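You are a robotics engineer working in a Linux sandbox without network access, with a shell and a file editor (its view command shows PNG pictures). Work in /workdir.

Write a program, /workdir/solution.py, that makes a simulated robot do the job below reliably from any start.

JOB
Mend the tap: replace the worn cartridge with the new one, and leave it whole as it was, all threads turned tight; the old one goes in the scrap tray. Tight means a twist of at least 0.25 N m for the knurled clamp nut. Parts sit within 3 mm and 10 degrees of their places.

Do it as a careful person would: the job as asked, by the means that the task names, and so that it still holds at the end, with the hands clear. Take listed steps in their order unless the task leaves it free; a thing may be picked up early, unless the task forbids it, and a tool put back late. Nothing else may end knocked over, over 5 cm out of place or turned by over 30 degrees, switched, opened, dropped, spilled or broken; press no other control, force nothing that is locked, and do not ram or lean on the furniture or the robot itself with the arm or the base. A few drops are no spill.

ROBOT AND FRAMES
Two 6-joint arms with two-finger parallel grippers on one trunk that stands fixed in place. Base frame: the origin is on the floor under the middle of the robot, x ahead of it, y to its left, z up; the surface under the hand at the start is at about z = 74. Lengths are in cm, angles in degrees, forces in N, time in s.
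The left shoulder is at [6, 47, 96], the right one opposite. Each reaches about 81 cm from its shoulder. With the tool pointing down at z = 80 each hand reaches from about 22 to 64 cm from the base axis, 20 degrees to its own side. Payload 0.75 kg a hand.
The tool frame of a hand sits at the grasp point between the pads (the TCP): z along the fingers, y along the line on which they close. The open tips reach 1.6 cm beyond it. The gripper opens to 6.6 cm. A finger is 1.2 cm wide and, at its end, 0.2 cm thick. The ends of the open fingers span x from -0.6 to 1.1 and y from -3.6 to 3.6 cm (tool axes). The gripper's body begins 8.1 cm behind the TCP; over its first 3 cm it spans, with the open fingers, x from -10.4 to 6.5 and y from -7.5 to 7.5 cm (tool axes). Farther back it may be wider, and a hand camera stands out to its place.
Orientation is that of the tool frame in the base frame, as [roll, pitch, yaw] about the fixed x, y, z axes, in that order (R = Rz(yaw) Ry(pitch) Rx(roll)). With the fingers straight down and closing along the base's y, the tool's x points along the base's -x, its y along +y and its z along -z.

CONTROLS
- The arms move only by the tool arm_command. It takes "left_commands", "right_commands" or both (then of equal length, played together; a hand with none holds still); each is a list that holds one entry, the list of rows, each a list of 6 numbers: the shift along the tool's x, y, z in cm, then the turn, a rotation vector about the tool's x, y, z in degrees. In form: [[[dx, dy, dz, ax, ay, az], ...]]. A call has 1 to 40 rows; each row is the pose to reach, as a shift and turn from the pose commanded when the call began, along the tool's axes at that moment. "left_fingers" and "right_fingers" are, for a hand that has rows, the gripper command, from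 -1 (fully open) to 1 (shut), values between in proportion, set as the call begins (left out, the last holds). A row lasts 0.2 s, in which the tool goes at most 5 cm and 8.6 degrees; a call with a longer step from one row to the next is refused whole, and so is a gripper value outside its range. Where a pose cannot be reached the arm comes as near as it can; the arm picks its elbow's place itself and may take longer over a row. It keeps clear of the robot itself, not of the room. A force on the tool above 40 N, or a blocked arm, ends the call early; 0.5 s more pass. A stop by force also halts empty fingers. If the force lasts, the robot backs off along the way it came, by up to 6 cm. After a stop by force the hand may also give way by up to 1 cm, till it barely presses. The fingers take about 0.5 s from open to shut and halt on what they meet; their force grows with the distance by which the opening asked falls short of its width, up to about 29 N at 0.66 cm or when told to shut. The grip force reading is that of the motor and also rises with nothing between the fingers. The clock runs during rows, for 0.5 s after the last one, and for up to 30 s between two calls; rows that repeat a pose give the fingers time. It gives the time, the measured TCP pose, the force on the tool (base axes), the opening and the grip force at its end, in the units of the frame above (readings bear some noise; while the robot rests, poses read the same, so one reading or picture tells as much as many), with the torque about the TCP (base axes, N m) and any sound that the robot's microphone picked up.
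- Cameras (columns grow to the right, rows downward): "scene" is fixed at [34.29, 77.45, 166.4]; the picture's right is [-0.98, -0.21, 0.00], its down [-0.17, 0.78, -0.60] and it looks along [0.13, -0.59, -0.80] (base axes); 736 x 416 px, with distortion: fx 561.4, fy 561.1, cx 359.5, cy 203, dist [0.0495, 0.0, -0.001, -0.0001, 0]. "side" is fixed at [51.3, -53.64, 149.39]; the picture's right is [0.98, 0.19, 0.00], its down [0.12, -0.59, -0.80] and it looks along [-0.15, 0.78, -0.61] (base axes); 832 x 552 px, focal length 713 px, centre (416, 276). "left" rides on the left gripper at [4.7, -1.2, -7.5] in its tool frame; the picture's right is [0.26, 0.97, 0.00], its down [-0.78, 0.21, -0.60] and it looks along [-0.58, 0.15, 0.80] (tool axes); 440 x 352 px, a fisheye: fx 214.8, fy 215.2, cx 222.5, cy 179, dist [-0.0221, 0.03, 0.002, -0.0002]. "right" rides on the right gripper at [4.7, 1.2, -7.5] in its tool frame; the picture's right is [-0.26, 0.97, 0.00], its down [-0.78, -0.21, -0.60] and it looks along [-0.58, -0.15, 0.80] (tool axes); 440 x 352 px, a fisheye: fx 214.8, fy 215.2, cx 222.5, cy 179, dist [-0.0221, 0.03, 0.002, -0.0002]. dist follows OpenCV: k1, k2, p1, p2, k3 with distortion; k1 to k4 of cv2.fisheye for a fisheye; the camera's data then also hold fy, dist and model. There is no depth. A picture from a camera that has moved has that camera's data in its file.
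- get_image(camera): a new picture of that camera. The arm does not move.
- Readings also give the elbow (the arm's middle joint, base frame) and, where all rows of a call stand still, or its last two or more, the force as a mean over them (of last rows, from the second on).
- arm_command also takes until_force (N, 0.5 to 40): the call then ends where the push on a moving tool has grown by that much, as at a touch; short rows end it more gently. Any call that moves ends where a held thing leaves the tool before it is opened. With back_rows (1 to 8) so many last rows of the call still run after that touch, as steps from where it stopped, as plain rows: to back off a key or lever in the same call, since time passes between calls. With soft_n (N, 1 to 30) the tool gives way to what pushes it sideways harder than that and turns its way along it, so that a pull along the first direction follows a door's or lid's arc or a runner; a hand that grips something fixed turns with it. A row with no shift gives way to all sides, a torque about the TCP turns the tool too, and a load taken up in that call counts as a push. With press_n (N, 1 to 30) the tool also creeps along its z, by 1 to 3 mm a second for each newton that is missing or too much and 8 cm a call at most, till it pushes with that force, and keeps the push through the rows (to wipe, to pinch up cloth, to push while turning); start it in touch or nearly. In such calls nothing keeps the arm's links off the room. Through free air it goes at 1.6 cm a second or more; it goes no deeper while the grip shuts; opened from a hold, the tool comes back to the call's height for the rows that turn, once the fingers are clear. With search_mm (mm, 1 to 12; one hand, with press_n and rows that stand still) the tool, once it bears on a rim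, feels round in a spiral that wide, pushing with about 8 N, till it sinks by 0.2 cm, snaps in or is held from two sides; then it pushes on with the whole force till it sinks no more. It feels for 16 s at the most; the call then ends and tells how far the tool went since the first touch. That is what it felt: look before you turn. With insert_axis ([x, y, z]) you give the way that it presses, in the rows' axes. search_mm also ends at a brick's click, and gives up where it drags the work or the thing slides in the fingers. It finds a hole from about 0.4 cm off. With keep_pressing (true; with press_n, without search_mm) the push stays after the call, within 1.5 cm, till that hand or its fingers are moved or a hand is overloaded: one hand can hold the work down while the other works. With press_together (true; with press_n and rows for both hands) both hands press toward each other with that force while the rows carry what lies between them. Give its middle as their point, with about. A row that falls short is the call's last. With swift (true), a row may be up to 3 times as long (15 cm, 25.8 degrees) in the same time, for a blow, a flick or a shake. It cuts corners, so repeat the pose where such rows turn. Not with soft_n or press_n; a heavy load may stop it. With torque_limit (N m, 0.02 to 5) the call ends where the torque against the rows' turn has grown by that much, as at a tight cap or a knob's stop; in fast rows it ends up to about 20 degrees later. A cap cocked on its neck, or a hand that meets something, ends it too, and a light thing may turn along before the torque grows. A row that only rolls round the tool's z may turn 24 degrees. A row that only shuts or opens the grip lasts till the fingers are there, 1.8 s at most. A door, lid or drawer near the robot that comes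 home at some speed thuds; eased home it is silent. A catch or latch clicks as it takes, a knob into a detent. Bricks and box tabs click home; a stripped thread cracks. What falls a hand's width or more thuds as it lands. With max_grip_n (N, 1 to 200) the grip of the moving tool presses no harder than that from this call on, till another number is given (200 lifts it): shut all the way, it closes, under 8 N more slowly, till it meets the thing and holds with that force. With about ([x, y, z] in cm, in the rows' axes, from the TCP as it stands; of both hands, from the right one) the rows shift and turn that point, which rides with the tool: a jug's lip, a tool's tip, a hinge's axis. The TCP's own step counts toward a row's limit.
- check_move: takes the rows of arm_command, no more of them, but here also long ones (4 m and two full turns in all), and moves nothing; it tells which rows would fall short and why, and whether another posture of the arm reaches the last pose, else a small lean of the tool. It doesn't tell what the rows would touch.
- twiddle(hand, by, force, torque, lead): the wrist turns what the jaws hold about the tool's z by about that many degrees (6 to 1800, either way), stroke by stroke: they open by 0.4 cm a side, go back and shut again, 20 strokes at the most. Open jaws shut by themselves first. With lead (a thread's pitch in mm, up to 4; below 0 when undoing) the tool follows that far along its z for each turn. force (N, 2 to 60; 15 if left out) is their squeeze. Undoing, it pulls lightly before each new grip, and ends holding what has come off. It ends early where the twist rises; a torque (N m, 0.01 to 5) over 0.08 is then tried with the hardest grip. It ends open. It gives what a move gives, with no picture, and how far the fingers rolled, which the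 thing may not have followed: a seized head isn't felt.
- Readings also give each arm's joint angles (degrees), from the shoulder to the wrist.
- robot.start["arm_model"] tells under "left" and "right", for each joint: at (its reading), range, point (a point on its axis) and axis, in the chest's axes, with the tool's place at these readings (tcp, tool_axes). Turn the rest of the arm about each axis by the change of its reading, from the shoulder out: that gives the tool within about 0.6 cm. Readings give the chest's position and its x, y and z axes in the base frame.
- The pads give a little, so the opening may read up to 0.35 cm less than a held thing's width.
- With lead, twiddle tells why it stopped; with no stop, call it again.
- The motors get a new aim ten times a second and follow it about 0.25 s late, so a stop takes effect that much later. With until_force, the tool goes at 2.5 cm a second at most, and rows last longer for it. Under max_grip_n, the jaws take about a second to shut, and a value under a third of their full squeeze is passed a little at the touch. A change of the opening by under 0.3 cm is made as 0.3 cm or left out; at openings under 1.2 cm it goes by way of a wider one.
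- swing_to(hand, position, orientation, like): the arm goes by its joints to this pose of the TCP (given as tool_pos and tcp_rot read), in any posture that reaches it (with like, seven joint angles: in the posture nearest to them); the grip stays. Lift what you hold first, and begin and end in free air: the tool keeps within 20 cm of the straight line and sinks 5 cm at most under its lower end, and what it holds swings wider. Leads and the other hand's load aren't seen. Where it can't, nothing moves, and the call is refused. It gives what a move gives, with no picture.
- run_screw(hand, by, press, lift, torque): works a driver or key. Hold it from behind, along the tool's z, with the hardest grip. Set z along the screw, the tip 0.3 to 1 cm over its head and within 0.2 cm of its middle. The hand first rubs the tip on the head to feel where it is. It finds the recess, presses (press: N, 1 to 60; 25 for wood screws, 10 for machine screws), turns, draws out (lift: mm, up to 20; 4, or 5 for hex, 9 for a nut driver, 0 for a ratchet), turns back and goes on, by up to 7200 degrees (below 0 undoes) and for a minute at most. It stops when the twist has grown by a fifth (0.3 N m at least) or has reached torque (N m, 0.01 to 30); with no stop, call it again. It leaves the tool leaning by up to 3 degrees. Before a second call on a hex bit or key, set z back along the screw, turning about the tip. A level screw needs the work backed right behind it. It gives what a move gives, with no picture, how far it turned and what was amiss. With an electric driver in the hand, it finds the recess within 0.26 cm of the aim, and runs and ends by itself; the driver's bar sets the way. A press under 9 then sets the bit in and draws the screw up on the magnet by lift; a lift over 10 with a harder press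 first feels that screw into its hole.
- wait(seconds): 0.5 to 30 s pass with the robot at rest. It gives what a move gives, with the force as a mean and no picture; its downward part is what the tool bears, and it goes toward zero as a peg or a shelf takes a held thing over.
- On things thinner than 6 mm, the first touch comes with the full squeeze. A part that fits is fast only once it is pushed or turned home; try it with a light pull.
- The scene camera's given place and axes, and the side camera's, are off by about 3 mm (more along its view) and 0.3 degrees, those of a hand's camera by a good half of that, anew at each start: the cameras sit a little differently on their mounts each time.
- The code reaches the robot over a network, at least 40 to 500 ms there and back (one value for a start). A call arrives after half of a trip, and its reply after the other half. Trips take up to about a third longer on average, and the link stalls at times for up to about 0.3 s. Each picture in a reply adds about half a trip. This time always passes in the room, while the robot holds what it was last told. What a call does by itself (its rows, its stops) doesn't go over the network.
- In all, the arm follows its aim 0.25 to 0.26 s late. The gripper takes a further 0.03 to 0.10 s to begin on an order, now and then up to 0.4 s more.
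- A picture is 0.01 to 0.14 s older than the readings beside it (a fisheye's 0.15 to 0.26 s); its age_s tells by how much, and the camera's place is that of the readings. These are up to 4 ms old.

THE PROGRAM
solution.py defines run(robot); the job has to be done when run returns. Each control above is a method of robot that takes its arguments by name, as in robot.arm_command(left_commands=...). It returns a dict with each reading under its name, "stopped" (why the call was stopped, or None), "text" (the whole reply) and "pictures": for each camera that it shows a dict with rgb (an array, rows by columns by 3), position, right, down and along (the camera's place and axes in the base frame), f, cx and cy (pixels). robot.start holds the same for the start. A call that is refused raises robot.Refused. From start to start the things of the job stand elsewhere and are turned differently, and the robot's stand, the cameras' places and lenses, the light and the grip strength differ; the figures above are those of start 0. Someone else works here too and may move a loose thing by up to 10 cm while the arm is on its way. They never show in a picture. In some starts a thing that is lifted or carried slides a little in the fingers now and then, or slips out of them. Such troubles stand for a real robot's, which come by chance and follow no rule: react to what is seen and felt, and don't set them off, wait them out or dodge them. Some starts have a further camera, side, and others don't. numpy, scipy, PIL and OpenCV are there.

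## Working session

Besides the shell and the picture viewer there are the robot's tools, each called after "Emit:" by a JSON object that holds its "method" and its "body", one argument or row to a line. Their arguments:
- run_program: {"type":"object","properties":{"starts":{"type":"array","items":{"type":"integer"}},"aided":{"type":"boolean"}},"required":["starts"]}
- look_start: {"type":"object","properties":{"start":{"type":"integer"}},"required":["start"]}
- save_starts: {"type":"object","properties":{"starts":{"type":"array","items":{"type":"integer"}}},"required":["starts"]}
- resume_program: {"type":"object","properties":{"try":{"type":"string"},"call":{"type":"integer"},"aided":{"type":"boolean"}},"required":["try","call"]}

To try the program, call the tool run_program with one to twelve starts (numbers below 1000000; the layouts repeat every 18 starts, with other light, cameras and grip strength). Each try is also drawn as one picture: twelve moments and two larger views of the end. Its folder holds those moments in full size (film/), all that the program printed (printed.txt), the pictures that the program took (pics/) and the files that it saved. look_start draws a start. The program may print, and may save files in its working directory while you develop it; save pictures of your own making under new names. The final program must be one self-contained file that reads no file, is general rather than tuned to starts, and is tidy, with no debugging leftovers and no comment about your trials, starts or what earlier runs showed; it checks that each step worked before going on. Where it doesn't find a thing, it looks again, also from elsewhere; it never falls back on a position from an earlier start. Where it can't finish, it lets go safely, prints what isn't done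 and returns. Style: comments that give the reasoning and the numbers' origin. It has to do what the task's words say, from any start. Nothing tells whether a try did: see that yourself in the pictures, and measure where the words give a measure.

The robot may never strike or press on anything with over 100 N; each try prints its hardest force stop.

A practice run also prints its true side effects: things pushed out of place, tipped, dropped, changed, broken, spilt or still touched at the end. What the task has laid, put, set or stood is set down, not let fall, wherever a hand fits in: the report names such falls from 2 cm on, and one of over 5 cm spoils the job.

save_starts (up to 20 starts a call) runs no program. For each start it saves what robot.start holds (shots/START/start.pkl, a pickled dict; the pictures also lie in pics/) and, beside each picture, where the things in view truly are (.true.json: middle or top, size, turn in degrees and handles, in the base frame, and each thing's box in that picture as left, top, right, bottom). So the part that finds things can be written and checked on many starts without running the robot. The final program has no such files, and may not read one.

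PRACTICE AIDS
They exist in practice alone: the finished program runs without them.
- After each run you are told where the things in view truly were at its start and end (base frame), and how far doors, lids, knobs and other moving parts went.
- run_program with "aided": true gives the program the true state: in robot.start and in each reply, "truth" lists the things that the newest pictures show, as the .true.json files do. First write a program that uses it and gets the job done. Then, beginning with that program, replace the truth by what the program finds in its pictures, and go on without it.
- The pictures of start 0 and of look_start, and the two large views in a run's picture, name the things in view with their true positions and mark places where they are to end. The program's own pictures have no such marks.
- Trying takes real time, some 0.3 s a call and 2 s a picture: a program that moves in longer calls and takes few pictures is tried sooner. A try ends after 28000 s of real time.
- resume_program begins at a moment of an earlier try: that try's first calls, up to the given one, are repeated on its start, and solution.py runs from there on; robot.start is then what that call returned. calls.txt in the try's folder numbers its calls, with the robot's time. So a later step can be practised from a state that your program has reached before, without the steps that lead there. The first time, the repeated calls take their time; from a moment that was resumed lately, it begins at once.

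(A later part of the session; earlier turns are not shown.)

Emit:
{"method": "run_program", "body": {
  "starts": [0,2,4,5,6,7,10,11,12,9,13,14],
  "aided": true
}}

```text
start 0: the program ran to its end; ended at 293 s after 123 calls; force stops 0; side effects: none; picture: runs/045_start0/film.png
truly, at the start (base frame, cm): new cartridge middle [35.6, -4.1, 77.6], turned 40.0 degrees; chrome shroud middle [49.0, 25.0, 87.0], turned -90.0 degrees; tap lever middle [52.6, 25.0, 90.2], turned -90.0 degrees; mixer scrap top [37.2, 12.4, 74.4], turned -74.0 degrees; scrap tray middle [37.2, 12.4, 75.2], turned -74.0 degrees
truly, at the end (base frame, cm): new cartridge middle [35.6, -4.1, 77.6], turned 40.0 degrees; chrome shroud middle [49.0, 25.0, 87.0], turned -90.0 degrees; tap lever middle [34.6, -14.4, 75.6], turned -53.0 degrees; worn cartridge middle [48.9, 25.0, 86.9], turned -90.0 degrees; mixer scrap top [37.2, 12.4, 74.4], turned -74.0 degrees
DROP lever in stand_aside lever from [46. 30. 93.]
the lever slipped; trying again
FOUND lever [37.7 33.1 75.1] inverted T [35.2, 34.9] y-118 t180 z74.0
FOUND lever [39.8 41.6 75.1] inverted T [43.9, 41.5] y86 t180 z74.0
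Stopped: there is no room for the lever.  Not done: taking off the lever, taking off the shroud, taking off th

start 2: the program ran to its end; ended at 995 s after 524 calls; force stops 0; side effects: none; picture: runs/045_start2/film.png
truly, at the start (base frame, cm): new cartridge middle [37.0, 0.7, 77.6], turned 47.0 degrees; chrome shroud middle [49.0, 25.0, 87.0], turned -90.0 degrees; tap lever middle [52.6, 25.0, 90.2], turned -90.0 degrees; mixer scrap top [47.9, -2.5, 74.4], turned 76.0 degrees; scrap tray middle [47.9, -2.5, 75.2], turned 76.0 degrees
truly, at the end (base frame, cm): new cartridge middle [48.9, 25.0, 86.9], turned -90.0 degrees; chrome shroud middle [49.0, 25.0, 87.0], turned -99.0 degrees; tap lever middle [52.6, 25.0, 90.2], turned -90.0 degrees; worn cartridge middle [48.4, -2.0, 78.0], turned 130.0 degrees; mixer scrap top [47.9, -2.5, 74.4], turned 76.0 degrees
DROP new cartridge in put_on new from [41. 12. 91.]
the new cartridge slipped; trying again
FOUND new cartridge [38.  21.8 75.7] lies T [37.4, 21.5] y55 t90 z73.9
FOUND new cartridge [35.  15.2 77. ] upright T [34.9, 14.8] y-170 t0 z74.0
DROP shroud in put_on shroud from [49. 26. 92.]
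the shroud slipped; trying again
DROP lever in pick_up lever from [40. 44. 76.]
the lever slipped; trying again
FOUND lever [39.6 43.8 75.1] upright T [43.0, 44.1] y-77 t0 z74.0
The tap is mended, and the worn cartridge is in the scrap tray.

start 4: the program ran to its end; ended at 2813 s after 1292 calls; force stops 0; side effects: none; picture: runs/045_start4/film.png
truly, at the start (base frame, cm): new cartridge middle [39.7, -3.1, 77.6], turned 104.0 degrees; chrome shroud middle [49.0, 15.0, 87.0], turned -90.0 degrees; tap lever middle [52.6, 15.0, 90.2], turned -90.0 degrees; mixer scrap top [52.0, -6.2, 74.4], turned 140.0 degrees; scrap tray middle [52.0, -6.2, 75.2], turned 140.0 degrees
truly, at the end (base frame, cm): new cartridge middle [48.9, 15.0, 86.9], turned -92.0 degrees; chrome shroud middle [49.0, 15.0, 87.0], turned -67.0 degrees; tap lever middle [52.6, 15.0, 90.2], turned -90.0 degrees; worn cartridge middle [52.4, -5.6, 78.0], turned 143.0 degrees; mixer scrap top [52.0, -6.2, 74.4], turned 140.0 degrees
DROP shroud in stand_aside shroud from [48. 17. 94.]
the shroud slipped; trying again
FOUND shroud [45.8 38.1 75.6] inverted T [46.2, 38.5] y83 t180 z74.0
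FOUND shroud [40.1 42.2 75.6] inverted T [40.4, 42.7] y118 t180 z74.0
the right hand does not see the shroud; trying again
FOUND shroud [40.2 42.1 75.6] inverted T [40.5, 42.6] y126 t180 z74.0
FOUND shroud [32.2  4.3 75.6] upright T [32.4, 4.7] y-162 t0 z74.0
DROP clamp nut in set_down clamp from [36. 20. 92.]
the clamp nut slipped; trying again
FOUND clamp nut [36.2 20.3 75.1] upright T [36.5, 20.6] y-104 t0 z74.0
FOUND clamp nut [34.2 21.9 75.1] upright T [34.5, 22.3] y-43 t0 z74.0
the lever slipped; trying again
FOUND lever [35.9 27.9 75.1] upright T [39.7, 28.9] y-79 t0 z74.0
DROP lever in put_on lever from [40. 24. 95.]
the lever slipped; trying again
FOUND lever [41.  25.  75.1] upright T [44.8, 26.3] y-75 t0 z74.0
something was in the way to the lever; trying again
FOUND lever [41.  25.  75.1] upright T [44.8, 26.3] y-75 t0 z74.0
something was in the way to the lever; trying again
FOUND lever [41.  25.  75.1] upright T [44.8, 26.3] y-75 t0 z74.0
something was in the way to the lever; trying again
FOUND lever [41.  25.  75.1] upright T [44.8, 26.3] y-75 t0 z74.0
FOUND lever [39.8 31.9 75.1] upright T [43.6, 31.9] y-97 t0 z74.0
The tap is mended, and the worn cartridge is in the scrap tray.

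start 5: the program ran to its end; ended at 1025 s after 566 calls; force stops 0; side effects: none; picture: runs/045_start5/film.png
truly, at the start (base frame, cm): new cartridge middle [58.1, -3.1, 77.6], turned 28.0 degrees; chrome shroud middle [49.0, 15.0, 87.0], turned -90.0 degrees; tap lever middle [52.6, 15.0, 90.2], turned -90.0 degrees; mixer scrap top [52.5, -20.4, 74.4], turned -103.0 degrees; scrap tray middle [52.5, -20.4, 75.2], turned -103.0 degrees
truly, at the end (base frame, cm): 
DROP shroud in set_down shroud from [38. 39. 91.]
the shroud slipped; trying again
FOUND shroud [38.3 27.9 75.6] inverted T [38.6, 39.0] y-156 t1 z92.9
FOUND shroud [36.3 40.  75.6] inverted T [36.0, 40.1] y-45 t180 z74.0
FOUND shroud [34.5  2.3 75.6] upright T [34.3, 2.4] y2 t0 z74.0
the clamp nut is not between the fingers; trying again
FOUND clamp nut [34.8 24.7 75.1] upright T [34.4, 24.9] y-90 t0 z74.0
DROP clamp nut in put_on clamp from [34. 25. 89.]
the clamp nut slipped; trying again
FOUND clamp nut [22.8 34.7 75.1] inverted T [34.4, 24.9] y-90 t0 z74.0
the clamp nut is not between the fingers; trying again
FOUND clamp nut [22.8 34.7 75.1] inverted T [34.4, 24.9] y-90 t0 z74.0
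something was in the way to the clamp nut; trying again
FOUND clamp nut [22.8 34.7 75.1] inverted T [34.4, 24.9] y-90 t0 z74.0
the clamp nut is not between the fingers; trying again
FOUND clamp nut [22.8 34.7 75.1] inverted T [34.4, 24.9] y-90 t0 z74.0
something was in the way to the clamp nut; trying again
FOUND clamp nut [22.8 34.8 75.1] inverted T [34.4, 24.9] y-90 t0 z74.0
the clamp nut does not stand where it was; trying again
FOUND clamp nut [22.8 34.7 75.1] inverted T [34.4, 24.9] y-90 t0 z74.0
the clamp nut does not stand where it was; trying again
Stopped: the clamp nut could not be handled.  Not done: fitting the clamp nut, fitting the shroud, fitting the

start 6: the program ran to its end; ended at 1105 s after 499 calls; force stops 0; side effects: none; picture: runs/045_start6/film.png
truly, at the start (base frame, cm): new cartridge middle [54.3, 4.8, 77.6], turned -84.0 degrees; chrome shroud middle [49.0, 25.0, 87.0], turned -90.0 degrees; tap lever middle [52.6, 25.0, 90.2], turned -90.0 degrees; mixer scrap top [45.3, -6.5, 74.4], turned -152.0 degrees; scrap tray middle [45.3, -6.5, 75.2], turned -152.0 degrees
truly, at the end (base frame, cm): new cartridge middle [48.8, 25.0, 86.9], turned -89.0 degrees; pressure ring middle [49.0, 25.0, 87.1], turned -97.0 degrees; knurled clamp nut middle [49.0, 25.0, 86.8], turned -78.0 degrees; chrome shroud middle [22.6, 56.1, 76.8], turned -103.0 degrees; tap lever middle [49.4, 41.5, 75.3], turned -92.0 degrees; worn cartridge middle [46.0, -5.5, 78.0], turned 148.0 degrees; mixer scrap top [45.3, -6.5, 74.4], turned -152.0 degrees
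DROP lever in set_down lever from [45. 44. 92.]
the lever slipped; trying again
FOUND lever [46.  41.5 75.1] upright T [49.4, 41.5] y-92 t0 z74.0
DROP clamp nut in stand_aside clamp from [48. 25. 92.]
the clamp nut slipped; trying again
DROP shroud in put_on shroud from [44. 32. 95.]
the shroud slipped; trying again
FOUND shroud [47.4 27.1 75.6] upright T [22.6, 56.1] y-103 t90 z73.0
Stopped: the shroud was not found.  Not done: fitting the shroud, fitting the lever.

start 7: the program ran to its end; ended at 830 s after 316 calls; force stops 0; side effects: mixer worn was dropped, not set down; picture: runs/045_start7/film.png
truly, at the start (base frame, cm): new cartridge middle [47.9, -4.9, 77.6], turned -100.0 degrees; chrome shroud middle [49.0, 15.0, 87.0], turned -90.0 degrees; tap lever middle [52.6, 15.0, 90.2], turned -90.0 degrees; mixer scrap top [51.0, -17.6, 74.4], turned -101.0 degrees; scrap tray middle [51.0, -17.6, 75.2], turned -101.0 degrees
truly, at the end (base frame, cm): new cartridge middle [47.9, -4.9, 77.6], turned -100.0 degrees; pressure ring middle [47.7, 41.9, 74.5], turned -145.0 degrees; knurled clamp nut middle [35.7, 27.9, 75.3], turned -143.0 degrees; chrome shroud middle [38.0, 37.8, 75.9], turned -158.0 degrees; tap lever middle [48.5, 31.7, 75.3], turned -89.0 degrees; worn cartridge middle [44.6, 10.6, 81.6], turned -129.0 degrees; mixer scrap top [51.0, -17.6, 74.4], turned -101.0 degrees
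DROP lever in stand_aside lever from [45. 32. 93.]
the lever slipped; trying again
FOUND lever [45.2 31.8 75.1] upright T [48.5, 31.7] y-89 t0 z74.0
DROP clamp nut in stand_aside clamp from [49. 16. 92.]
the clamp nut slipped; trying again
DROP worn cartridge in stand_aside worn from [45. 11. 91.]
the worn cartridge slipped; trying again
FOUND worn cartridge [41.1  6.4 77. ] upright T [44.6, 10.6] y-129 t0 z78.0
Stopped: the worn cartridge was not found.  Not done: scrapping the worn cartridge, finding the notch, fitting

start 10: the program ran to its end; ended at 1335 s after 637 calls; force stops 0; side effects: none; picture: runs/045_start10/film.png
truly, at the start (base frame, cm): new cartridge middle [55.1, -5.8, 77.6], turned -132.0 degrees; chrome shroud middle [49.0, 15.0, 87.0], turned -90.0 degrees; tap lever middle [52.6, 15.0, 90.2], turned -90.0 degrees; mixer scrap top [54.4, -19.0, 74.4], turned -94.0 degrees; scrap tray middle [54.4, -19.0, 75.2], turned -94.0 degrees
truly, at the end (base frame, cm): new cartridge middle [48.9, 15.0, 86.9], turned -92.0 degrees; chrome shroud middle [49.0, 15.0, 87.0], turned -86.0 degrees; tap lever middle [52.6, 14.9, 90.2], turned -91.0 degrees; worn cartridge middle [54.5, -18.8, 78.0], turned -26.0 degrees; mixer scrap top [54.4, -19.0, 74.4], turned -94.0 degrees
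DROP worn cartridge in scrap worn from [40. -0. 90.]
the worn cartridge slipped; trying again
FOUND worn cartridge [36.9 -5.7 75.8] lies T [36.6, -7.1] y148 t90 z73.7
FOUND worn cartridge [38.1 -1.6 77. ] upright T [38.2, -2.5] y-1 t0 z74.0
FOUND worn cartridge [50.1 43.9 77. ] upright T [50.5, 43.2] y51 t0 z74.0
DROP new cartridge in stand_aside new from [45.  1. 90.]
the new cartridge slipped; trying again
FOUND new cartridge [39.9 -2.6 75.8] lies T [39.5, -3.8] y-49 t90 z73.5
FOUND new cartridge [40.1  0.3 77. ] upright T [40.3, -0.5] y93 t0 z74.0
FOUND new cartridge [50.1 44.  77. ] upright T [50.4, 43.5] y143 t0 z74.0
DROP shroud in put_on shroud from [39. 44. 90.]
the shroud slipped; trying again
FOUND shroud [38.1 43.6 75.6] upright T [38.3, 43.0] y-148 t0 z74.0
The tap is mended, and the worn cartridge is in the scrap tray.

start 11: the program ran to its end; ended at 1514 s after 765 calls; force stops 0; side effects: none; picture: runs/045_start11/film.png
truly, at the start (base frame, cm): new cartridge middle [58.3, 11.7, 77.6], turned -111.0 degrees; chrome shroud middle [49.0, 25.0, 87.0], turned -90.0 degrees; tap lever middle [52.6, 25.0, 90.2], turned -90.0 degrees; mixer scrap top [47.0, -2.1, 74.4], turned -79.0 degrees; scrap tray middle [47.0, -2.1, 75.2], turned -79.0 degrees
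truly, at the end (base frame, cm): new cartridge middle [48.9, 25.0, 86.9], turned -91.0 degrees; knurled clamp nut middle [49.0, 25.0, 86.8], turned -12.0 degrees; chrome shroud middle [50.6, 25.2, 88.9], turned -88.0 degrees; tap lever middle [45.4, 42.7, 75.3], turned -89.0 degrees; worn cartridge middle [47.4, -1.5, 78.0], turned 148.0 degrees; mixer scrap top [47.0, -2.1, 74.4], turned -79.0 degrees
the clamp nut did not find its way in; trying again
FOUND clamp nut [44.3 52.1 75. ] upright T [44.1, 52.7] y-60 t0 z74.0
DROP shroud in put_on shroud from [49. 25. 93.]
the shroud slipped; trying again
something was in the way to the shroud; trying again
the shroud is not on the tap; trying again
FOUND shroud [71.1 34.2 76.8] lies T [50.6, 25.3] y-87 t38 z85.5
the shroud has moved; trying again
FOUND shroud [74.6 34.4 76.8] lies T [50.6, 25.2] y-88 t39 z85.6
the shroud has moved; trying again
FOUND shroud [60.7 22.3 76.6] lies T [50.6, 25.2] y-88 t39 z85.6
Stopped: the shroud has fallen out of reach.  Not done: fitting the shroud, fitting the lever.

start 12: the program ran to its end; ended at 791 s after 425 calls; force stops 0; side effects: none; picture: runs/045_start12/film.png
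truly, at the start (base frame, cm): new cartridge middle [35.8, -1.0, 77.6], turned 3.0 degrees; chrome shroud middle [49.0, 25.0, 87.0], turned -90.0 degrees; tap lever middle [52.6, 25.0, 90.2], turned -90.0 degrees; mixer scrap top [53.5, 7.1, 74.4], turned -39.0 degrees; scrap tray middle [53.5, 7.1, 75.2], turned -39.0 degrees
truly, at the end (base frame, cm): new cartridge middle [48.9, 25.0, 86.9], turned -91.0 degrees; chrome shroud middle [49.0, 25.0, 87.0], turned -93.0 degrees; tap lever middle [52.6, 25.0, 90.2], turned -90.0 degrees; worn cartridge middle [53.2, 7.9, 78.0], turned 170.0 degrees; mixer scrap top [53.5, 7.1, 74.4], turned -39.0 degrees
DROP clamp nut in set_down clamp from [34. 34. 79.]
DROP pressure ring in stand_aside pressure from [48. 25. 94.]
the pressure ring slipped; trying again
the shroud did not find its way in; trying again
FOUND shroud [40.8 52.9 75.6] upright T [41.2, 53.2] y-146 t0 z74.0
The tap is mended, and the worn cartridge is in the scrap tray.

start 9: the program ran to its end; ended at 774 s after 421 calls; force stops 0; side effects: none; picture: runs/045_start9/film.png
truly, at the start (base frame, cm): new cartridge middle [46.9, -19.4, 77.6], turned -151.0 degrees; chrome shroud middle [49.0, 15.0, 87.0], turned -90.0 degrees; tap lever middle [52.6, 15.0, 90.2], turned -90.0 degrees; mixer scrap top [49.6, -5.9, 74.4], turned 120.0 degrees; scrap tray middle [49.6, -5.9, 75.2], turned 120.0 degrees
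truly, at the end (base frame, cm): new cartridge middle [48.9, 15.0, 86.9], turned -93.0 degrees; chrome shroud middle [49.0, 15.0, 87.0], turned -90.0 degrees; tap lever middle [52.5, 14.9, 90.2], turned -91.0 degrees; worn cartridge middle [49.5, -5.6, 78.0], turned 144.0 degrees; mixer scrap top [49.6, -5.9, 74.4], turned 120.0 degrees
DROP shroud in set_down shroud from [38. 40. 86.]
the shroud slipped; trying again
FOUND shroud [37.8 39.6 75.6] upright T [37.4, 40.0] y-157 t0 z74.0
DROP clamp nut in stand_aside clamp from [49. 15. 94.]
the clamp nut slipped; trying again
The tap is mended, and the worn cartridge is in the scrap tray.

start 13: the program ran to its end; ended at 841 s after 476 calls; force stops 1, the hardest at 40 N; side effects: none; picture: runs/045_start13/film.png
truly, at the start (base frame, cm): new cartridge middle [41.4, 0.0, 77.6], turned -100.0 degrees; chrome shroud middle [49.0, 25.0, 87.0], turned -90.0 degrees; tap lever middle [52.6, 25.0, 90.2], turned -90.0 degrees; mixer scrap top [54.1, 2.0, 74.4], turned -145.0 degrees; scrap tray middle [54.1, 2.0, 75.2], turned -145.0 degrees
truly, at the end (base frame, cm): new cartridge middle [48.9, 25.0, 86.9], turned -90.0 degrees; chrome shroud middle [49.0, 25.0, 87.0], turned -93.0 degrees; tap lever middle [52.6, 25.0, 90.2], turned -90.0 degrees; worn cartridge middle [54.7, 2.0, 78.0], turned 131.0 degrees; mixer scrap top [54.1, 2.0, 74.4], turned -145.0 degrees
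DROP pressure ring in put_on pressure from [54. 54. 81.]
the pressure ring slipped; trying again
FOUND pressure ring [53.8 54.  74.4] upright T [53.8, 54.1] y-143 t0 z74.0
DROP lever in put_on lever from [45. 35. 95.]
the lever slipped; trying again
FOUND lever [45.1 34.9 75.1] upright T [48.6, 34.9] y-90 t0 z74.0
FOUND lever [41.9 44.2 75. ] upright T [45.3, 43.9] y-97 t0 z74.0
The tap is mended, and the worn cartridge is in the scrap tray.

start 14: the program ran to its end; ended at 1752 s after 833 calls; force stops 0; side effects: none; picture: runs/045_start14/film.png
truly, at the start (base frame, cm): new cartridge middle [42.0, 5.2, 77.6], turned 106.0 degrees; chrome shroud middle [49.0, 20.0, 87.0], turned -90.0 degrees; tap lever middle [52.6, 20.0, 90.2], turned -90.0 degrees; mixer scrap top [56.3, 1.4, 74.4], turned -34.0 degrees; scrap tray middle [56.3, 1.4, 75.2], turned -34.0 degrees
truly, at the end (base frame, cm): new cartridge middle [48.9, 20.0, 86.9], turned -89.0 degrees; chrome shroud middle [49.0, 20.0, 87.0], turned -63.0 degrees; tap lever middle [52.6, 20.0, 90.2], turned -90.0 degrees; worn cartridge middle [56.8, 1.3, 78.0], turned 141.0 degrees; mixer scrap top [56.3, 1.4, 74.4], turned -34.0 degrees
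DROP shroud in stand_aside shroud from [39. 39. 94.]
the shroud slipped; trying again
FOUND shroud [22.5 45.7 75.6] inverted T [22.0, 46.5] y-89 t180 z74.0
something was in the way to the shroud; trying again
FOUND shroud [22.5 45.7 75.6] inverted T [22.0, 46.5] y-89 t180 z74.0
FOUND shroud [36.1 46.2 75.5] inverted T [35.8, 46.9] y154 t180 z74.0
FOUND shroud [32.   0.3 75.6] upright T [31.6, 0.7] y178 t0 z74.0
DROP new cartridge in put_on new from [44. 11. 91.]
the new cartridge slipped; trying again
FOUND new cartridge [43.4 -2.9 75.8] lies T [42.7, -3.1] y-47 t90 z73.1
FOUND new cartridge [34.8  0.7 77. ] upright T [34.3, 1.0] y-91 t0 z74.0
DROP pressure ring in put_on pressure from [33. 26. 92.]
the pressure ring slipped; trying again
FOUND pressure ring [30.8 27.1 74.4] upright T [30.4, 27.6] y-51 t180 z74.0
FOUND pressure ring [34.3 25.8 74.3] upright T [35.7, 24.9] y-19 t180 z94.2
The tap is mended, and the worn cartridge is in the scrap tray.
```

```bash
cd /workdir; cut -c1-170 runs/045_start0/trace.txt | tail -32; echo; grep -n "" runs/045_start11/trace.txt | cut -c1-190 | sed -n '/put_on clamp/,$p' | head -120
```

```text
    fit 8 lever-INV q 0.96 [37.67 33.13 74.  ] d [ 0.17 -1.37  0.  ] tilt 0.0 yaw 152.0 T [35.2, 34.9] y-118 t180 z74.0
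FOUND lever [37.7 33.1 75.1] inverted T [35.2, 34.9] y-118 t180 z74.0
> pick_up lever n 44 t 108 wall 117
    fit 9 lever-INV q 0.66 [37.61 33.2  73.96] d [-0.06  0.07 -0.04] tilt 0.1 yaw 152.0 T [35.2, 34.9] y-118 t180 z74.0
    fit 10 lever-INV q 0.71 [37.61 33.46 73.95] d [ 0.01  0.26 -0.01] tilt 0.2 yaw 152.0 T [35.2, 34.9] y-118 t180 z74.0
    grip left 0 calls 8 w 4.08 j6 149 held [ 0.82 -0.02  2.65] F [-3.8  2.4  2.6]
> stand_aside lever n 58 t 132 wall 134
    fit 11 lever-INV q 0.72 [42.53 40.35 93.34] d [ 0.23 -0.07  0.06] tilt 1.0 yaw 1.3 T [46.6, 40.4] y89 t179 z93.2
    fit 11 lever-INV q 0.81 [42.51 40.41 93.32] d [ 0.21 -0.01  0.04] tilt 2.4 yaw 1.3 T [46.6, 40.4] y89 t179 z93.2
> set_down lever n 62 t 140 wall 144
    press 3   5s d [-0.04 -0.01 -2.02] F [1.7 0.2 2.1] | anchored d [-0.11 -0.01 -0.04] F [ 3.1  0.  -2.2] foot [40.01 41.97 74.19] w 4.08
    fit 12 lever-INV q 0.86 [39.81 41.54 74.  ] d [-0.21 -0.43 -0.  ] tilt 0.1 yaw -4.0 T [43.9, 41.5] y86 t180 z74.0
> seek lever n 68 t 154 wall 156
    fit 13 lever q 0.00 [39.81 41.54 74.  ] d [0. 0. 0.] tilt 0.0 yaw 0.0 T [43.9, 41.5] y86 t180 z74.0
    fit 13 lever q 0.00 [39.81 41.54 74.  ] d [0. 0. 0.] tilt 0.0 yaw 0.0 T [43.9, 41.5] y86 t180 z74.0
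    fit 13 lever-INV q 0.86 [39.8  41.59 74.  ] d [-0.    0.05  0.  ] tilt 0.1 yaw -4.0 T [43.9, 41.5] y86 t180 z74.0
FOUND lever [39.8 41.6 75.1] inverted T [43.9, 41.5] y86 t180 z74.0
> turn_over lever n 70 t 157 wall 158
> pick_up lever n 70 t 157 wall 158
    fit 14 lever-INV q 0.82 [39.71 41.69 73.97] d [-0.09  0.1  -0.03] tilt 0.2 yaw -4.0 T [43.9, 41.5] y86 t180 z74.0
    fit 15 lever-INV q 0.73 [39.8  41.92 74.  ] d [0.09 0.23 0.03] tilt 0.3 yaw -4.0 T [43.9, 41.5] y86 t180 z74.0
    grip left 0 calls 8 w 4.08 j6 94 held [ 0.35 -0.    2.83] F [ 0.6 -0.4  3.3]
    fit 17 lever q 0.84 [-0.03 -0.54 -0.13] d [-0.03 -0.54 -0.13] tilt 1.6 yaw 5.0 T [37.6, -1.9] y-158 t89 z95.7
    fit 18 lever q 0.75 [-0.05 -0.05 -0.07] d [-0.05 -0.05 -0.07] tilt 0.6 yaw 4.5 T [37.6, -1.9] y-159 t90 z95.7
    fit 19 lever q 0.69 [-0.01 -0.03  0.04] d [-0.01 -0.03  0.04] tilt 0.1 yaw 4.6 T [37.6, -1.9] y-160 t90 z95.7
> stand_aside lever n 112 t 254 wall 249
Stopped: there is no room for the lever.  Not done: taking off the lever, taking off the shroud, taking off the clamp nut, taking off the pressure ring, scrapping the wor
> leave n 112 t 254 wall 250
    press 3   8s d [ 0.06  0.11 -5.09] F [-0.4  0.1  0.5] | anchored d [-0.1  -0.11 -0.17] F [ 2.4  3.9 -0.3] foot  w 4.08
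    press 3   8s d [ 0.05  0.   -4.61] F [-0.5 -0.7  1.5] | anchored d [-0.06 -0.08 -0.05] F [1.6 2.9 0.5] foot  w 4.08
    press 3   8s d [ 0.07  0.05 -4.55] F [0.8 0.7 1.4] | anchored d [ 0.03 -0.09 -0.06] F [1.8 2.3 0. ] foot  w 4.08
wall 283 {'get_image': (22, 17), 'swing_to': (5, 5), 'arm_command': (96, 199)}

117:> put_on clamp nut n 290 t 541 wall 490
118:    fit 42 clamp nu q 0.95 [49.04 24.73 92.25] d [-0.02 -0.    0.08] tilt 1.3 yaw -68.2 T [49.0, 25.1] y-4 t1 z92.1
119:    fit 42 clamp nu q 0.95 [49.03 24.71 92.26] d [-0.02 -0.02  0.1 ] tilt 1.5 yaw -68.2 T [49.0, 25.1] y-4 t1 z92.1
120:    press 4   3s d [ 0.02 -0.04 -0.94] F [-1.4  0.7  2.8] | anchored d [-0.06  0.05 -0.01] F [ 0.9 -0.1 -1.5] foot [49.08 24.52 87.19] w 4.83
121:   STOP 301 stopped in row 2 (left hand): it sank and bears again, or is held from two sides
122:    press 7  {'search_mm': 4} 12s d [-0.07  0.06 -0.69] F [-2.3  1.1 -4.8] | anchored d [-0.01  0.03  0.01] F [ 4.6 -2.2 -0.4] foot [48.99 24.62 86.51] w 4.83
123:the clamp nut did not find its way in; trying again
124:> recover clamp nut n 302 t 571 wall 520
125:    press 30 up  3s d [-0.26  0.06  4.76] F [ 0.8 -0.4 -3.2] | anchored d [-0.02  0.    0.04] F [ 0.8 -0.6 -1.5] foot [48.66 24.71 91.32] w 4.83
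126:> stand_aside clamp nut n 304 t 574 wall 523
127:    fit 43 clamp nu q 0.90 [46.74 52.13 93.11] d [ 0.01 -0.01 -0.35] tilt 1.1 yaw -123.5 T [46.6, 52.7] y-60 t1 z93.0
128:    fit 43 clamp nu q 0.91 [46.76 52.12 93.08] d [ 0.03 -0.02 -0.37] tilt 1.1 yaw -123.5 T [46.6, 52.7] y-60 t1 z93.0
129:> set_down clamp nut n 307 t 580 wall 530
130:    press 3   5s d [-0.01  0.02 -2.05] F [-1.  -0.2  1.1] | anchored d [-0.08 -0.05 -0.04] F [ 3.7  0.3 -2.6] foot [44.05 52.06 74.28] w 4.83
131:    press 3   5s d [ 0.2   0.04 -0.21] F [0.4 0.2 4.5] | anchored d [0. 0. 0.] F [5.5 0.7 1.3] foot [44.28 52.1  74.07] w 4.83
132:    fit 44 clamp nu q 0.85 [44.33 52.04 74.01] d [ 0.05 -0.05  0.01] tilt 0.1 yaw -123.2 T [44.1, 52.7] y-60 t0 z74.0
133:> retrieve clamp nut n 315 t 598 wall 543
134:> seek clamp nut n 315 t 598 wall 543
135:    fit 45 clamp nu q 0.79 [44.31 52.06 74.01] d [-0.02  0.01  0.01] tilt 0.0 yaw 0.0 T [44.1, 52.7] y-60 t0 z74.0
136:    fit 45 clamp nu-INV q 0.35 [45.04 52.25 74.01] d [0.71 0.21 0.01] tilt 0.1 yaw -0.0 T [44.1, 52.7] y-60 t0 z74.0
137:    lying 45 clamp nu q 0.00 [50.5  48.33 76.41] head 77 T [44.1, 52.7] y-60 t0 z74.0
138:FOUND clamp nut [44.3 52.1 75. ] upright T [44.1, 52.7] y-60 t0 z74.0
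139:> pick_up clamp nut n 317 t 599 wall 545
140:    fit 46 clamp nu q 0.76 [44.31 52.06 74.01] d [0.   0.   0.01] tilt 0.0 yaw -0.0 T [44.1, 52.7] y-60 t0 z74.0
141:    fit 47 clamp nu q 0.90 [44.33 52.04 74.06] d [ 0.02 -0.02  0.06] tilt 0.2 yaw -0.0 T [44.1, 52.7] y-60 t0 z74.0
142:    grip left 0 calls 9 w 4.86 j6 2 held [ 0.26 -0.    2.14] F [-0.2  0.9  5.6]
143:> put_on clamp nut n 329 t 613 wall 554
144:    fit 48 clamp nu q 0.95 [48.94 24.87 92.15] d [-0.04 -0.04  0.07] tilt 0.8 yaw 54.9 T [48.9, 25.3] y-5 t1 z92.0
145:    fit 48 clamp nu q 0.93 [48.94 24.85 92.17] d [-0.05 -0.06  0.08] tilt 1.0 yaw 54.9 T [48.9, 25.3] y-5 t1 z92.0
146:    press 4   3s d [ 0.04 -0.01 -1.75] F [ 1.2 -0.7 13.5] | anchored d [-0.02  0.    0.01] F [ 1.5 -0.6  2.3] foot [49.09 24.58 86.13] w 4.86
147:> check_seat clamp nut n 342 t 633 wall 573
148:    fit 49 clamp nu q 0.83 [49.08 24.61 86.13] d [-0.    0.07  0.  ] tilt 0.3 yaw 54.9 T [49.0, 25.0] y-5 t0 z86.1
149:> screw_on n 344 t 635 wall 576
150:    roll -321.8 -> -320.9 Mz 0.08 p [49.   24.53 87.94] F [-2.   0.8  1.6] w 4.86
151:    roll -320.0 -> -319.4 Mz 0.06 p [48.97 24.57 87.71] F [-1.9  1.2  1.9] w 4.86
152:    roll -319.7 -> -319.0 Mz 0.06 p [48.94 24.57 87.51] F [ 1.9 -1.3  1.4] w 4.86
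153:    roll -319.8 -> -319.1 Mz 0.03 p [48.78 24.59 87.35] F [-2.8  0.1  3.4] w 4.86
154:   STOP 370 stopped in row 15 (left hand): the torque grew by the amount asked
155:    roll -319.4 -> -189.5 Mz -0.16 p [49.13 24.42 87.15] F [ 1.3 -1.   1.5] w 4.9
156:    roll -3.0 -> 0.0 Mz 0.34 p [49.12 24.42 87.17] F [ 5.6 -3.4 -6.3] w 4.86
157:    roll -1.5 -> -0.1 Mz 0.59 p [49.12 24.42 87.17] F [ 4.7 -3.1 -9. ] w 4.86
158:> check_seat clamp nut n 376 t 706 wall 637
159:    fit 51 clamp nu q 0.74 [49.08 24.51 85.66] d [-0.   -0.03 -0.48] tilt 0.2 yaw 54.9 T [49.0, 25.0] y-12 t0 z85.5
160:> pick_up shroud n 378 t 707 wall 639
161:    fit 52 shroud q 0.73 [34.4  47.88 74.04] d [-0.   -0.06  0.04] tilt 0.3 yaw -60.2 T [34.2, 48.5] y-151 t0 z74.0
162:    fit 53 shroud q 0.80 [34.39 47.85 74.06] d [-0.01 -0.02  0.01] tilt 0.4 yaw -60.2 T [34.2, 48.5] y-151 t0 z74.0
163:    grip left 0 calls 8 w 5.43 j6 1 held [0.23 0.02 2.43] F [-1.8 -0.9  1.8]
164:> put_on shroud n 391 t 726 wall 651
165:    fit 54 shroud q 0.69 [49.22 24.68 93.6 ] d [-0.02  0.    0.07] tilt 2.3 yaw 1.5 T [49.1, 25.2] y-89 t2 z93.3
166:    fit 54 shroud q 0.76 [49.23 24.63 93.66] d [-0.01 -0.05  0.13] tilt 2.2 yaw 1.5 T [49.1, 25.2] y-89 t2 z93.3
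167:DROP shroud in put_on shroud from [49. 25. 93.]
168:the shroud slipped; trying again
169:> recover shroud n 398 t 740 wall 666
170:> take_off shroud n 401 t 744 wall 669
171:    fit 55 shroud q 0.46 [49.22 24.41 84.68] d [ 0.14 -0.13 -1.12] tilt 0.5 yaw 1.4 T [50.6, 25.3] y-88 t39 z85.5
172:    fit 55 shroud q 0.52 [48.81 25.05 87.56] d [-0.28 -0.45  0.33] tilt 19.0 yaw -0.9 T [50.6, 25.3] y-88 t39 z85.5
173:    fit 55 shroud q 0.48 [47.91 24.72 86.42] d [-0.49 -0.5  -0.8 ] tilt 17.7 yaw 1.1 T [50.6, 25.3] y-88 t39 z85.5
174:    fit 55 shroud q 0.47 [47.9  24.16 87.04] d [-0.22 -0.38 -0.18] tilt 11.1 yaw -0.1 T [50.6, 25.3] y-88 t39 z85.5
175:    fit 55 shroud q 0.48 [48.03 23.52 86.84] d [-0.37 -0.33 -0.38] tilt 13.5 yaw -0.6 T [50.6, 25.3] y-88 t39 z85.5
176:    fit 55 shroud q 0.51 [49.03 23.15 85.4 ] d [-0.05 -0.43 -1.82] tilt 14.3 yaw -0.6 T [50.6, 25.3] y-88 t39 z85.5
177:    fit 55 shroud q 0.49 [49.36 23.65 86.18] d [-0.4  -0.2  -1.05] tilt 17.0 yaw 1.5 T [50.6, 25.3] y-88 t39 z85.5
178:    fit 55 shroud q 0.52 [50.12 24.41 85.57] d [ 0.08 -0.13 -1.66] tilt 18.9 yaw 0.0 T [50.6, 25.3] y-88 t39 z85.5
179:    fit 55 shroud q 0.41 [49.24 24.78 86.48] d [-0.52 -0.43 -0.75] tilt 18.5 yaw -1.1 T [50.6, 25.3] y-88 t39 z85.5
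180:    fit 55 shroud q 0.53 [48.97 25.74 86.82] d [-0.11 -0.65 -0.77] tilt 34.4 yaw -2.1 T [50.6, 25.3] y-88 t39 z85.5
181:    fit 55 shroud q 0.55 [47.83 25.34 86.3 ] d [ 0.05 -0.5  -1.3 ] tilt 32.1 yaw 3.8 T [50.6, 25.3] y-88 t39 z85.5
182:    fit 55 shroud q 0.48 [47.28 24.34 86.94] d [ 0.04 -0.19 -0.66] tilt 33.1 yaw 0.0 T [50.6, 25.3] y-88 t39 z85.5
183:    fit 55 shroud q 0.50 [47.3  22.76 86.39] d [-0.47 -0.46 -1.21] tilt 29.5 yaw -3.2 T [50.6, 25.3] y-88 t39 z85.5
184:    fit 55 shroud q 0.51 [48.84 22.26 86.51] d [-0.24 -0.43 -1.09] tilt 26.3 yaw 1.4 T [50.6, 25.3] y-88 t39 z85.5
185:    fit 55 shroud q 0.50 [50.6  22.54 88.25] d [ 0.21 -0.68  0.65] tilt 27.9 yaw 3.2 T [50.6, 25.3] y-88 t39 z85.5
186:    fit 55 shroud q 0.55 [50.59 23.9  86.86] d [-0.34 -0.63 -0.73] tilt 32.9 yaw -0.1 T [50.6, 25.3] y-88 t39 z85.5
187:    fit 55 shroud q 0.55 [50.28 25.59 86.  ] d [-0.11 -0.26 -1.6 ] tilt 34.8 yaw -4.5 T [50.6, 25.3] y-88 t39 z85.5
188:    fit 56 shroud q 0.47 [49.09 24.38 85.63] d [ 0.01 -0.16 -0.17] tilt 0.5 yaw 1.4 T [50.6, 25.3] y-88 t39 z85.5
189:    fit 56 shroud q 0.47 [48.76 25.04 87.63] d [-0.33 -0.45  0.41] tilt 18.4 yaw -0.8 T [50.6, 25.3] y-88 t39 z85.5
190:    fit 56 shroud q 0.51 [48.62 25.   85.26] d [ 0.21 -0.21 -1.96] tilt 15.7 yaw 0.9 T [50.6, 25.3] y-88 t39 z85.5
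191:    fit 56 shroud q 0.47 [47.76 23.94 87.07] d [-0.36 -0.6  -0.15] tilt 13.5 yaw -0.0 T [50.6, 25.3] y-88 t39 z85.5
192:    fit 56 shroud q 0.51 [48.77 23.29 86.53] d [ 0.36 -0.57 -0.7 ] tilt 17.0 yaw -1.6 T [50.6, 25.3] y-88 t39 z85.5
193:    fit 56 shroud q 0.53 [48.99 22.76 85.67] d [-0.09 -0.82 -1.55] tilt 16.2 yaw 0.1 T [50.6, 25.3] y-88 t39 z85.5
194:    fit 56 shroud q 0.48 [49.73 23.66 85.8 ] d [-0.03 -0.2  -1.42] tilt 15.9 yaw 1.1 T [50.6, 25.3] y-88 t39 z85.5
195:    fit 56 shroud q 0.50 [50.09 24.18 86.04] d [ 0.05 -0.35 -1.18] tilt 17.3 yaw 0.0 T [50.6, 25.3] y-88 t39 z85.5
196:    fit 56 shroud q 0.49 [49.9 24.9 85.7] d [ 0.14 -0.32 -1.52] tilt 16.3 yaw -0.5 T [50.6, 25.3] y-88 t39 z85.5
197:    fit 56 shroud q 0.50 [49.21 25.99 86.3 ] d [ 0.12 -0.4  -1.3 ] tilt 34.8 yaw 1.7 T [50.6, 25.3] y-88 t39 z85.5
198:    fit 56 shroud q 0.52 [47.92 25.44 86.26] d [ 0.15 -0.4  -1.34] tilt 34.4 yaw 5.1 T [50.6, 25.3] y-88 t39 z85.5
199:    fit 56 shroud q 0.52 [47.35 24.34 86.52] d [ 0.12 -0.2  -1.08] tilt 33.1 yaw 0.1 T [50.6, 25.3] y-88 t39 z85.5
200:    fit 56 shroud q 0.50 [48.06 22.91 86.06] d [ 0.29 -0.32 -1.54] tilt 27.3 yaw -4.3 T [50.6, 25.3] y-88 t39 z85.5
201:    fit 56 shroud q 0.52 [48.4  22.7  87.13] d [-0.69  0.02 -0.46] tilt 31.3 yaw -0.8 T [50.6, 25.3] y-88 t39 z85.5
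202:    fit 56 shroud q 0.47 [50.76 23.01 87.8 ] d [ 0.37 -0.21  0.2 ] tilt 25.5 yaw 2.5 T [50.6, 25.3] y-88 t39 z85.5
203:    fit 56 shroud q 0.57 [50.65 24.27 86.23] d [-0.29 -0.26 -1.36] tilt 35.7 yaw -0.1 T [50.6, 25.3] y-88 t39 z85.5
204:    fit 56 shroud q 0.52 [50.14 25.45 86.03] d [-0.25 -0.4  -1.56] tilt 32.9 yaw -4.2 T [50.6, 25.3] y-88 t39 z85.5
205:    fit 57 shroud q 0.51 [49.12 24.39 83.8 ] d [ 0.04 -0.14 -2.  ] tilt 1.0 yaw 1.4 T [50.6, 25.3] y-88 t39 z85.5
206:    fit 57 shroud q 0.00 [48.95 25.18 85.7 ] d [-0.13 -0.31 -1.53] tilt 19.6 yaw -1.0 T [50.6, 25.3] y-88 t39 z85.5
207:    fit 57 shroud q 0.52 [48.1  24.7  87.55] d [-0.31 -0.51  0.32] tilt 14.8 yaw 0.3 T [50.6, 25.3] y-88 t39 z85.5
208:    fit 57 shroud q 0.45 [47.86 24.14 87.5 ] d [-0.27 -0.4   0.28] tilt 11.5 yaw -0.1 T [50.6, 25.3] y-88 t39 z85.5
209:    fit 57 shroud q 0.49 [48.73 23.35 86.02] d [ 0.32 -0.5  -1.21] tilt 17.8 yaw -1.6 T [50.6, 25.3] y-88 t39 z85.5
210:    fit 57 shroud q 0.51 [48.85 23.08 87.3 ] d [-0.24 -0.5   0.08] tilt 16.7 yaw 1.1 T [50.6, 25.3] y-88 t39 z85.5
211:    fit 57 shroud q 0.48 [49.24 23.61 86.73] d [-0.52 -0.25 -0.49] tilt 12.8 yaw 1.0 T [50.6, 25.3] y-88 t39 z85.5
212:    fit 57 shroud q 0.50 [49.91 24.24 85.74] d [-0.13 -0.29 -1.49] tilt 19.8 yaw -0.2 T [50.6, 25.3] y-88 t39 z85.5
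213:    fit 57 shroud q 0.46 [49.63 24.98 85.55] d [-0.13 -0.23 -1.68] tilt 20.8 yaw -1.9 T [50.6, 25.3] y-88 t39 z85.5
214:    fit 57 shroud q 0.48 [49.62 25.74 88.14] d [ 0.53 -0.65  0.55] tilt 30.1 yaw 1.3 T [50.6, 25.3] y-88 t39 z85.5
215:    fit 57 shroud q 0.50 [47.87 25.39 86.29] d [ 0.1  -0.46 -1.3 ] tilt 33.9 yaw 5.3 T [50.6, 25.3] y-88 t39 z85.5
216:    fit 57 shroud q 0.54 [47.35 23.99 86.8 ] d [ 0.12 -0.54 -0.79] tilt 33.1 yaw -0.0 T [50.6, 25.3] y-88 t39 z85.5
217:    fit 57 shroud q 0.55 [47.97 22.86 86.03] d [ 0.2  -0.37 -1.56] tilt 31.2 yaw -5.3 T [50.6, 25.3] y-88 t39 z85.5
218:    fit 57 shroud q 0.49 [48.71 22.29 86.55] d [-0.38 -0.4  -1.05] tilt 28.2 yaw 0.9 T [50.6, 25.3] y-88 t39 z85.5
219:    fit 57 shroud q 0.52 [50.73 22.71 88.54] d [ 0.34 -0.51  0.95] tilt 27.8 yaw 4.2 T [50.6, 25.3] y-88 t39 z85.5
220:    fit 57 shroud q 0.54 [50.63 24.28 86.23] d [-0.3  -0.26 -1.37] tilt 33.2 yaw -0.0 T [50.6, 25.3] y-88 t39 z85.5
221:    fit 57 shroud q 0.45 [50.74 25.32 88.05] d [ 0.35 -0.52  0.45] tilt 29.8 yaw -3.0 T [50.6, 25.3] y-88 t39 z85.5
222:    grip left 0 calls 5 w 6.57 j6 92 held None F [ 2.7 -2.4 -2.3]
223:something was in the way to the shroud; trying again
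224:> recover shroud n 412 t 760 wall 689
225:> take_off shroud n 413 t 762 wall 691
226:    fit 58 shroud q 0.46 [48.98 24.51 84.89] d [-0.1  -0.03 -0.91] tilt 0.2 yaw 1.4 T [50.6, 25.3] y-88 t39 z85.5
227:    fit 58 shroud q 0.48 [48.8  25.05 86.04] d [-0.28 -0.44 -1.19] tilt 18.0 yaw -0.5 T [50.6, 25.3] y-88 t39 z85.5
228:    fit 58 shroud q 0.51 [48.11 24.9  85.72] d [-0.29 -0.32 -1.5 ] tilt 20.5 yaw 1.9 T [50.6, 25.3] y-88 t39 z85.5
229:    fit 58 shroud q 0.46 [47.89 24.28 86.45] d [-0.24 -0.25 -0.77] tilt 11.2 yaw 0.0 T [50.6, 25.3] y-88 t39 z85.5
230:    fit 58 shroud q 0.47 [48.45 23.52 85.31] d [ 0.04 -0.34 -1.92] tilt 15.7 yaw -1.5 T [50.6, 25.3] y-88 t39 z85.5
231:    fit 58 shroud q 0.49 [48.62 23.12 86.41] d [-0.46 -0.46 -0.82] tilt 14.4 yaw 0.2 T [50.6, 25.3] y-88 t39 z85.5
232:    fit 58 shroud q 0.47 [49.2  23.77 85.96] d [-0.56 -0.09 -1.26] tilt 13.7 yaw 0.9 T [50.6, 25.3] y-88 t39 z85.5
233:    fit 58 shroud q 0.45 [49.63 24.26 86.53] d [-0.41 -0.28 -0.7 ] tilt 17.0 yaw -0.1 T [50.6, 25.3] y-88 t39 z85.5
234:    fit 58 shroud q 0.43 [49.49 24.81 85.5 ] d [-0.27 -0.4  -1.72] tilt 17.2 yaw -1.3 T [50.6, 25.3] y-88 t39 z85.5
235:    fit 58 shroud q 0.50 [48.92 25.93 86.69] d [-0.16 -0.45 -0.91] tilt 35.3 yaw -2.0 T [50.6, 25.3] y-88 t39 z85.5
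236:    fit 58 shroud q 0.49 [47.63 25.64 85.97] d [-0.14 -0.21 -1.62] tilt 30.9 yaw 4.2 T [50.6, 25.3] y-88 t39 z85.5
```

```bash
cd /workdir && grep -n "" runs/045_start12/trace.txt | cut -c1-190 | sed -n '/check_seat clamp/,/recover/p' | tail -22; ls runs/045_start0
```

```text
139:    roll -316.2 -> -315.5 Mz 0.04 p [48.34 24.85 87.84] F [-2.8  0.8  1.5] w 4.86
140:    roll -320.0 -> -319.5 Mz 0.05 p [48.26 24.86 87.44] F [-2.5  0.3  1.2] w 4.86
141:    roll -319.7 -> -319.1 Mz 0.03 p [48.31 24.85 87.32] F [-1.  -0.5  1.9] w 4.86
142:    roll -319.8 -> -319.0 Mz 0.08 p [48.37 24.85 87.18] F [ 1.5 -1.1  2.1] w 4.86
143:   STOP 320 stopped in row 15 (left hand): the torque grew by the amount asked
144:    roll -319.7 -> -191.7 Mz -0.13 p [48.33 24.95 87.08] F [-0.4  1.1  0.1] w 4.9
145:    roll -3.0 -> -0.1 Mz 0.32 p [48.33 24.94 87.07] F [ 4.5 -3.6 -4.2] w 4.85
146:    roll -1.6 -> -0.4 Mz 0.49 p [48.33 24.94 87.07] F [ 3.7 -3.9 -2.5] w 4.85
147:    roll -1.0 -> -0.4 Mz 0.53 p [48.33 24.94 87.07] F [ 1.9 -1.4 -5.7] w 4.85
148:> check_seat clamp nut n 327 t 613 wall 561
149:    fit 44 clamp nu q 0.76 [48.46 24.85 85.56] d [ 0.05  0.02 -0.52] tilt 0.2 yaw -74.3 T [49.0, 25.0] y-32 t0 z85.5
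150:> pick_up shroud n 329 t 614 wall 563
151:    fit 45 shroud q 0.75 [40.09 52.36 74.03] d [ 0.   -0.02  0.03] tilt 0.3 yaw -54.7 T [40.5, 52.8] y-144 t0 z74.0
152:    fit 46 shroud q 0.71 [40.1  52.3  74.04] d [ 0.01 -0.06  0.01] tilt 0.3 yaw -54.7 T [40.5, 52.8] y-144 t0 z74.0
153:    grip left 0 calls 8 w 5.44 j6 -3 held [ 0.21 -0.02  2.44] F [ 0.4 -0.6  7.7]
154:> put_on shroud n 342 t 635 wall 576
155:    fit 47 shroud q 0.68 [48.26 24.74 93.85] d [-0.02 -0.01  0.05] tilt 2.7 yaw -3.0 T [48.9, 25.0] y-92 t2 z93.7
156:    fit 47 shroud q 0.78 [48.22 24.66 93.93] d [-0.06 -0.09  0.13] tilt 2.7 yaw -3.0 T [48.9, 25.0] y-92 t2 z93.7
157:    press 4   4s d [ 0.11  0.03 -0.34] F [1.5 0.2 6. ] | anchored d [ 0.    0.   -0.01] F [ 3.1 -1.9  0.8] foot [48.5  24.88 87.96] w 5.44
158:    press 7  {'search_mm': 4} 19s d [-0.19 -0.04 -0.87] F [ 3.8 -1.8  3.4] | anchored d [ 0.   -0.01 -0.01] F [ 5.3 -2.3 -1.2] foot [48.41 24.79 87.09] w 5.42
159:the shroud did not find its way in; trying again
160:> recover shroud n 355 t 674 wall 627
calls.pkl
calls.txt
film
film.png
log.pkl
pics
printed.txt
solution.py
trace.txt
```

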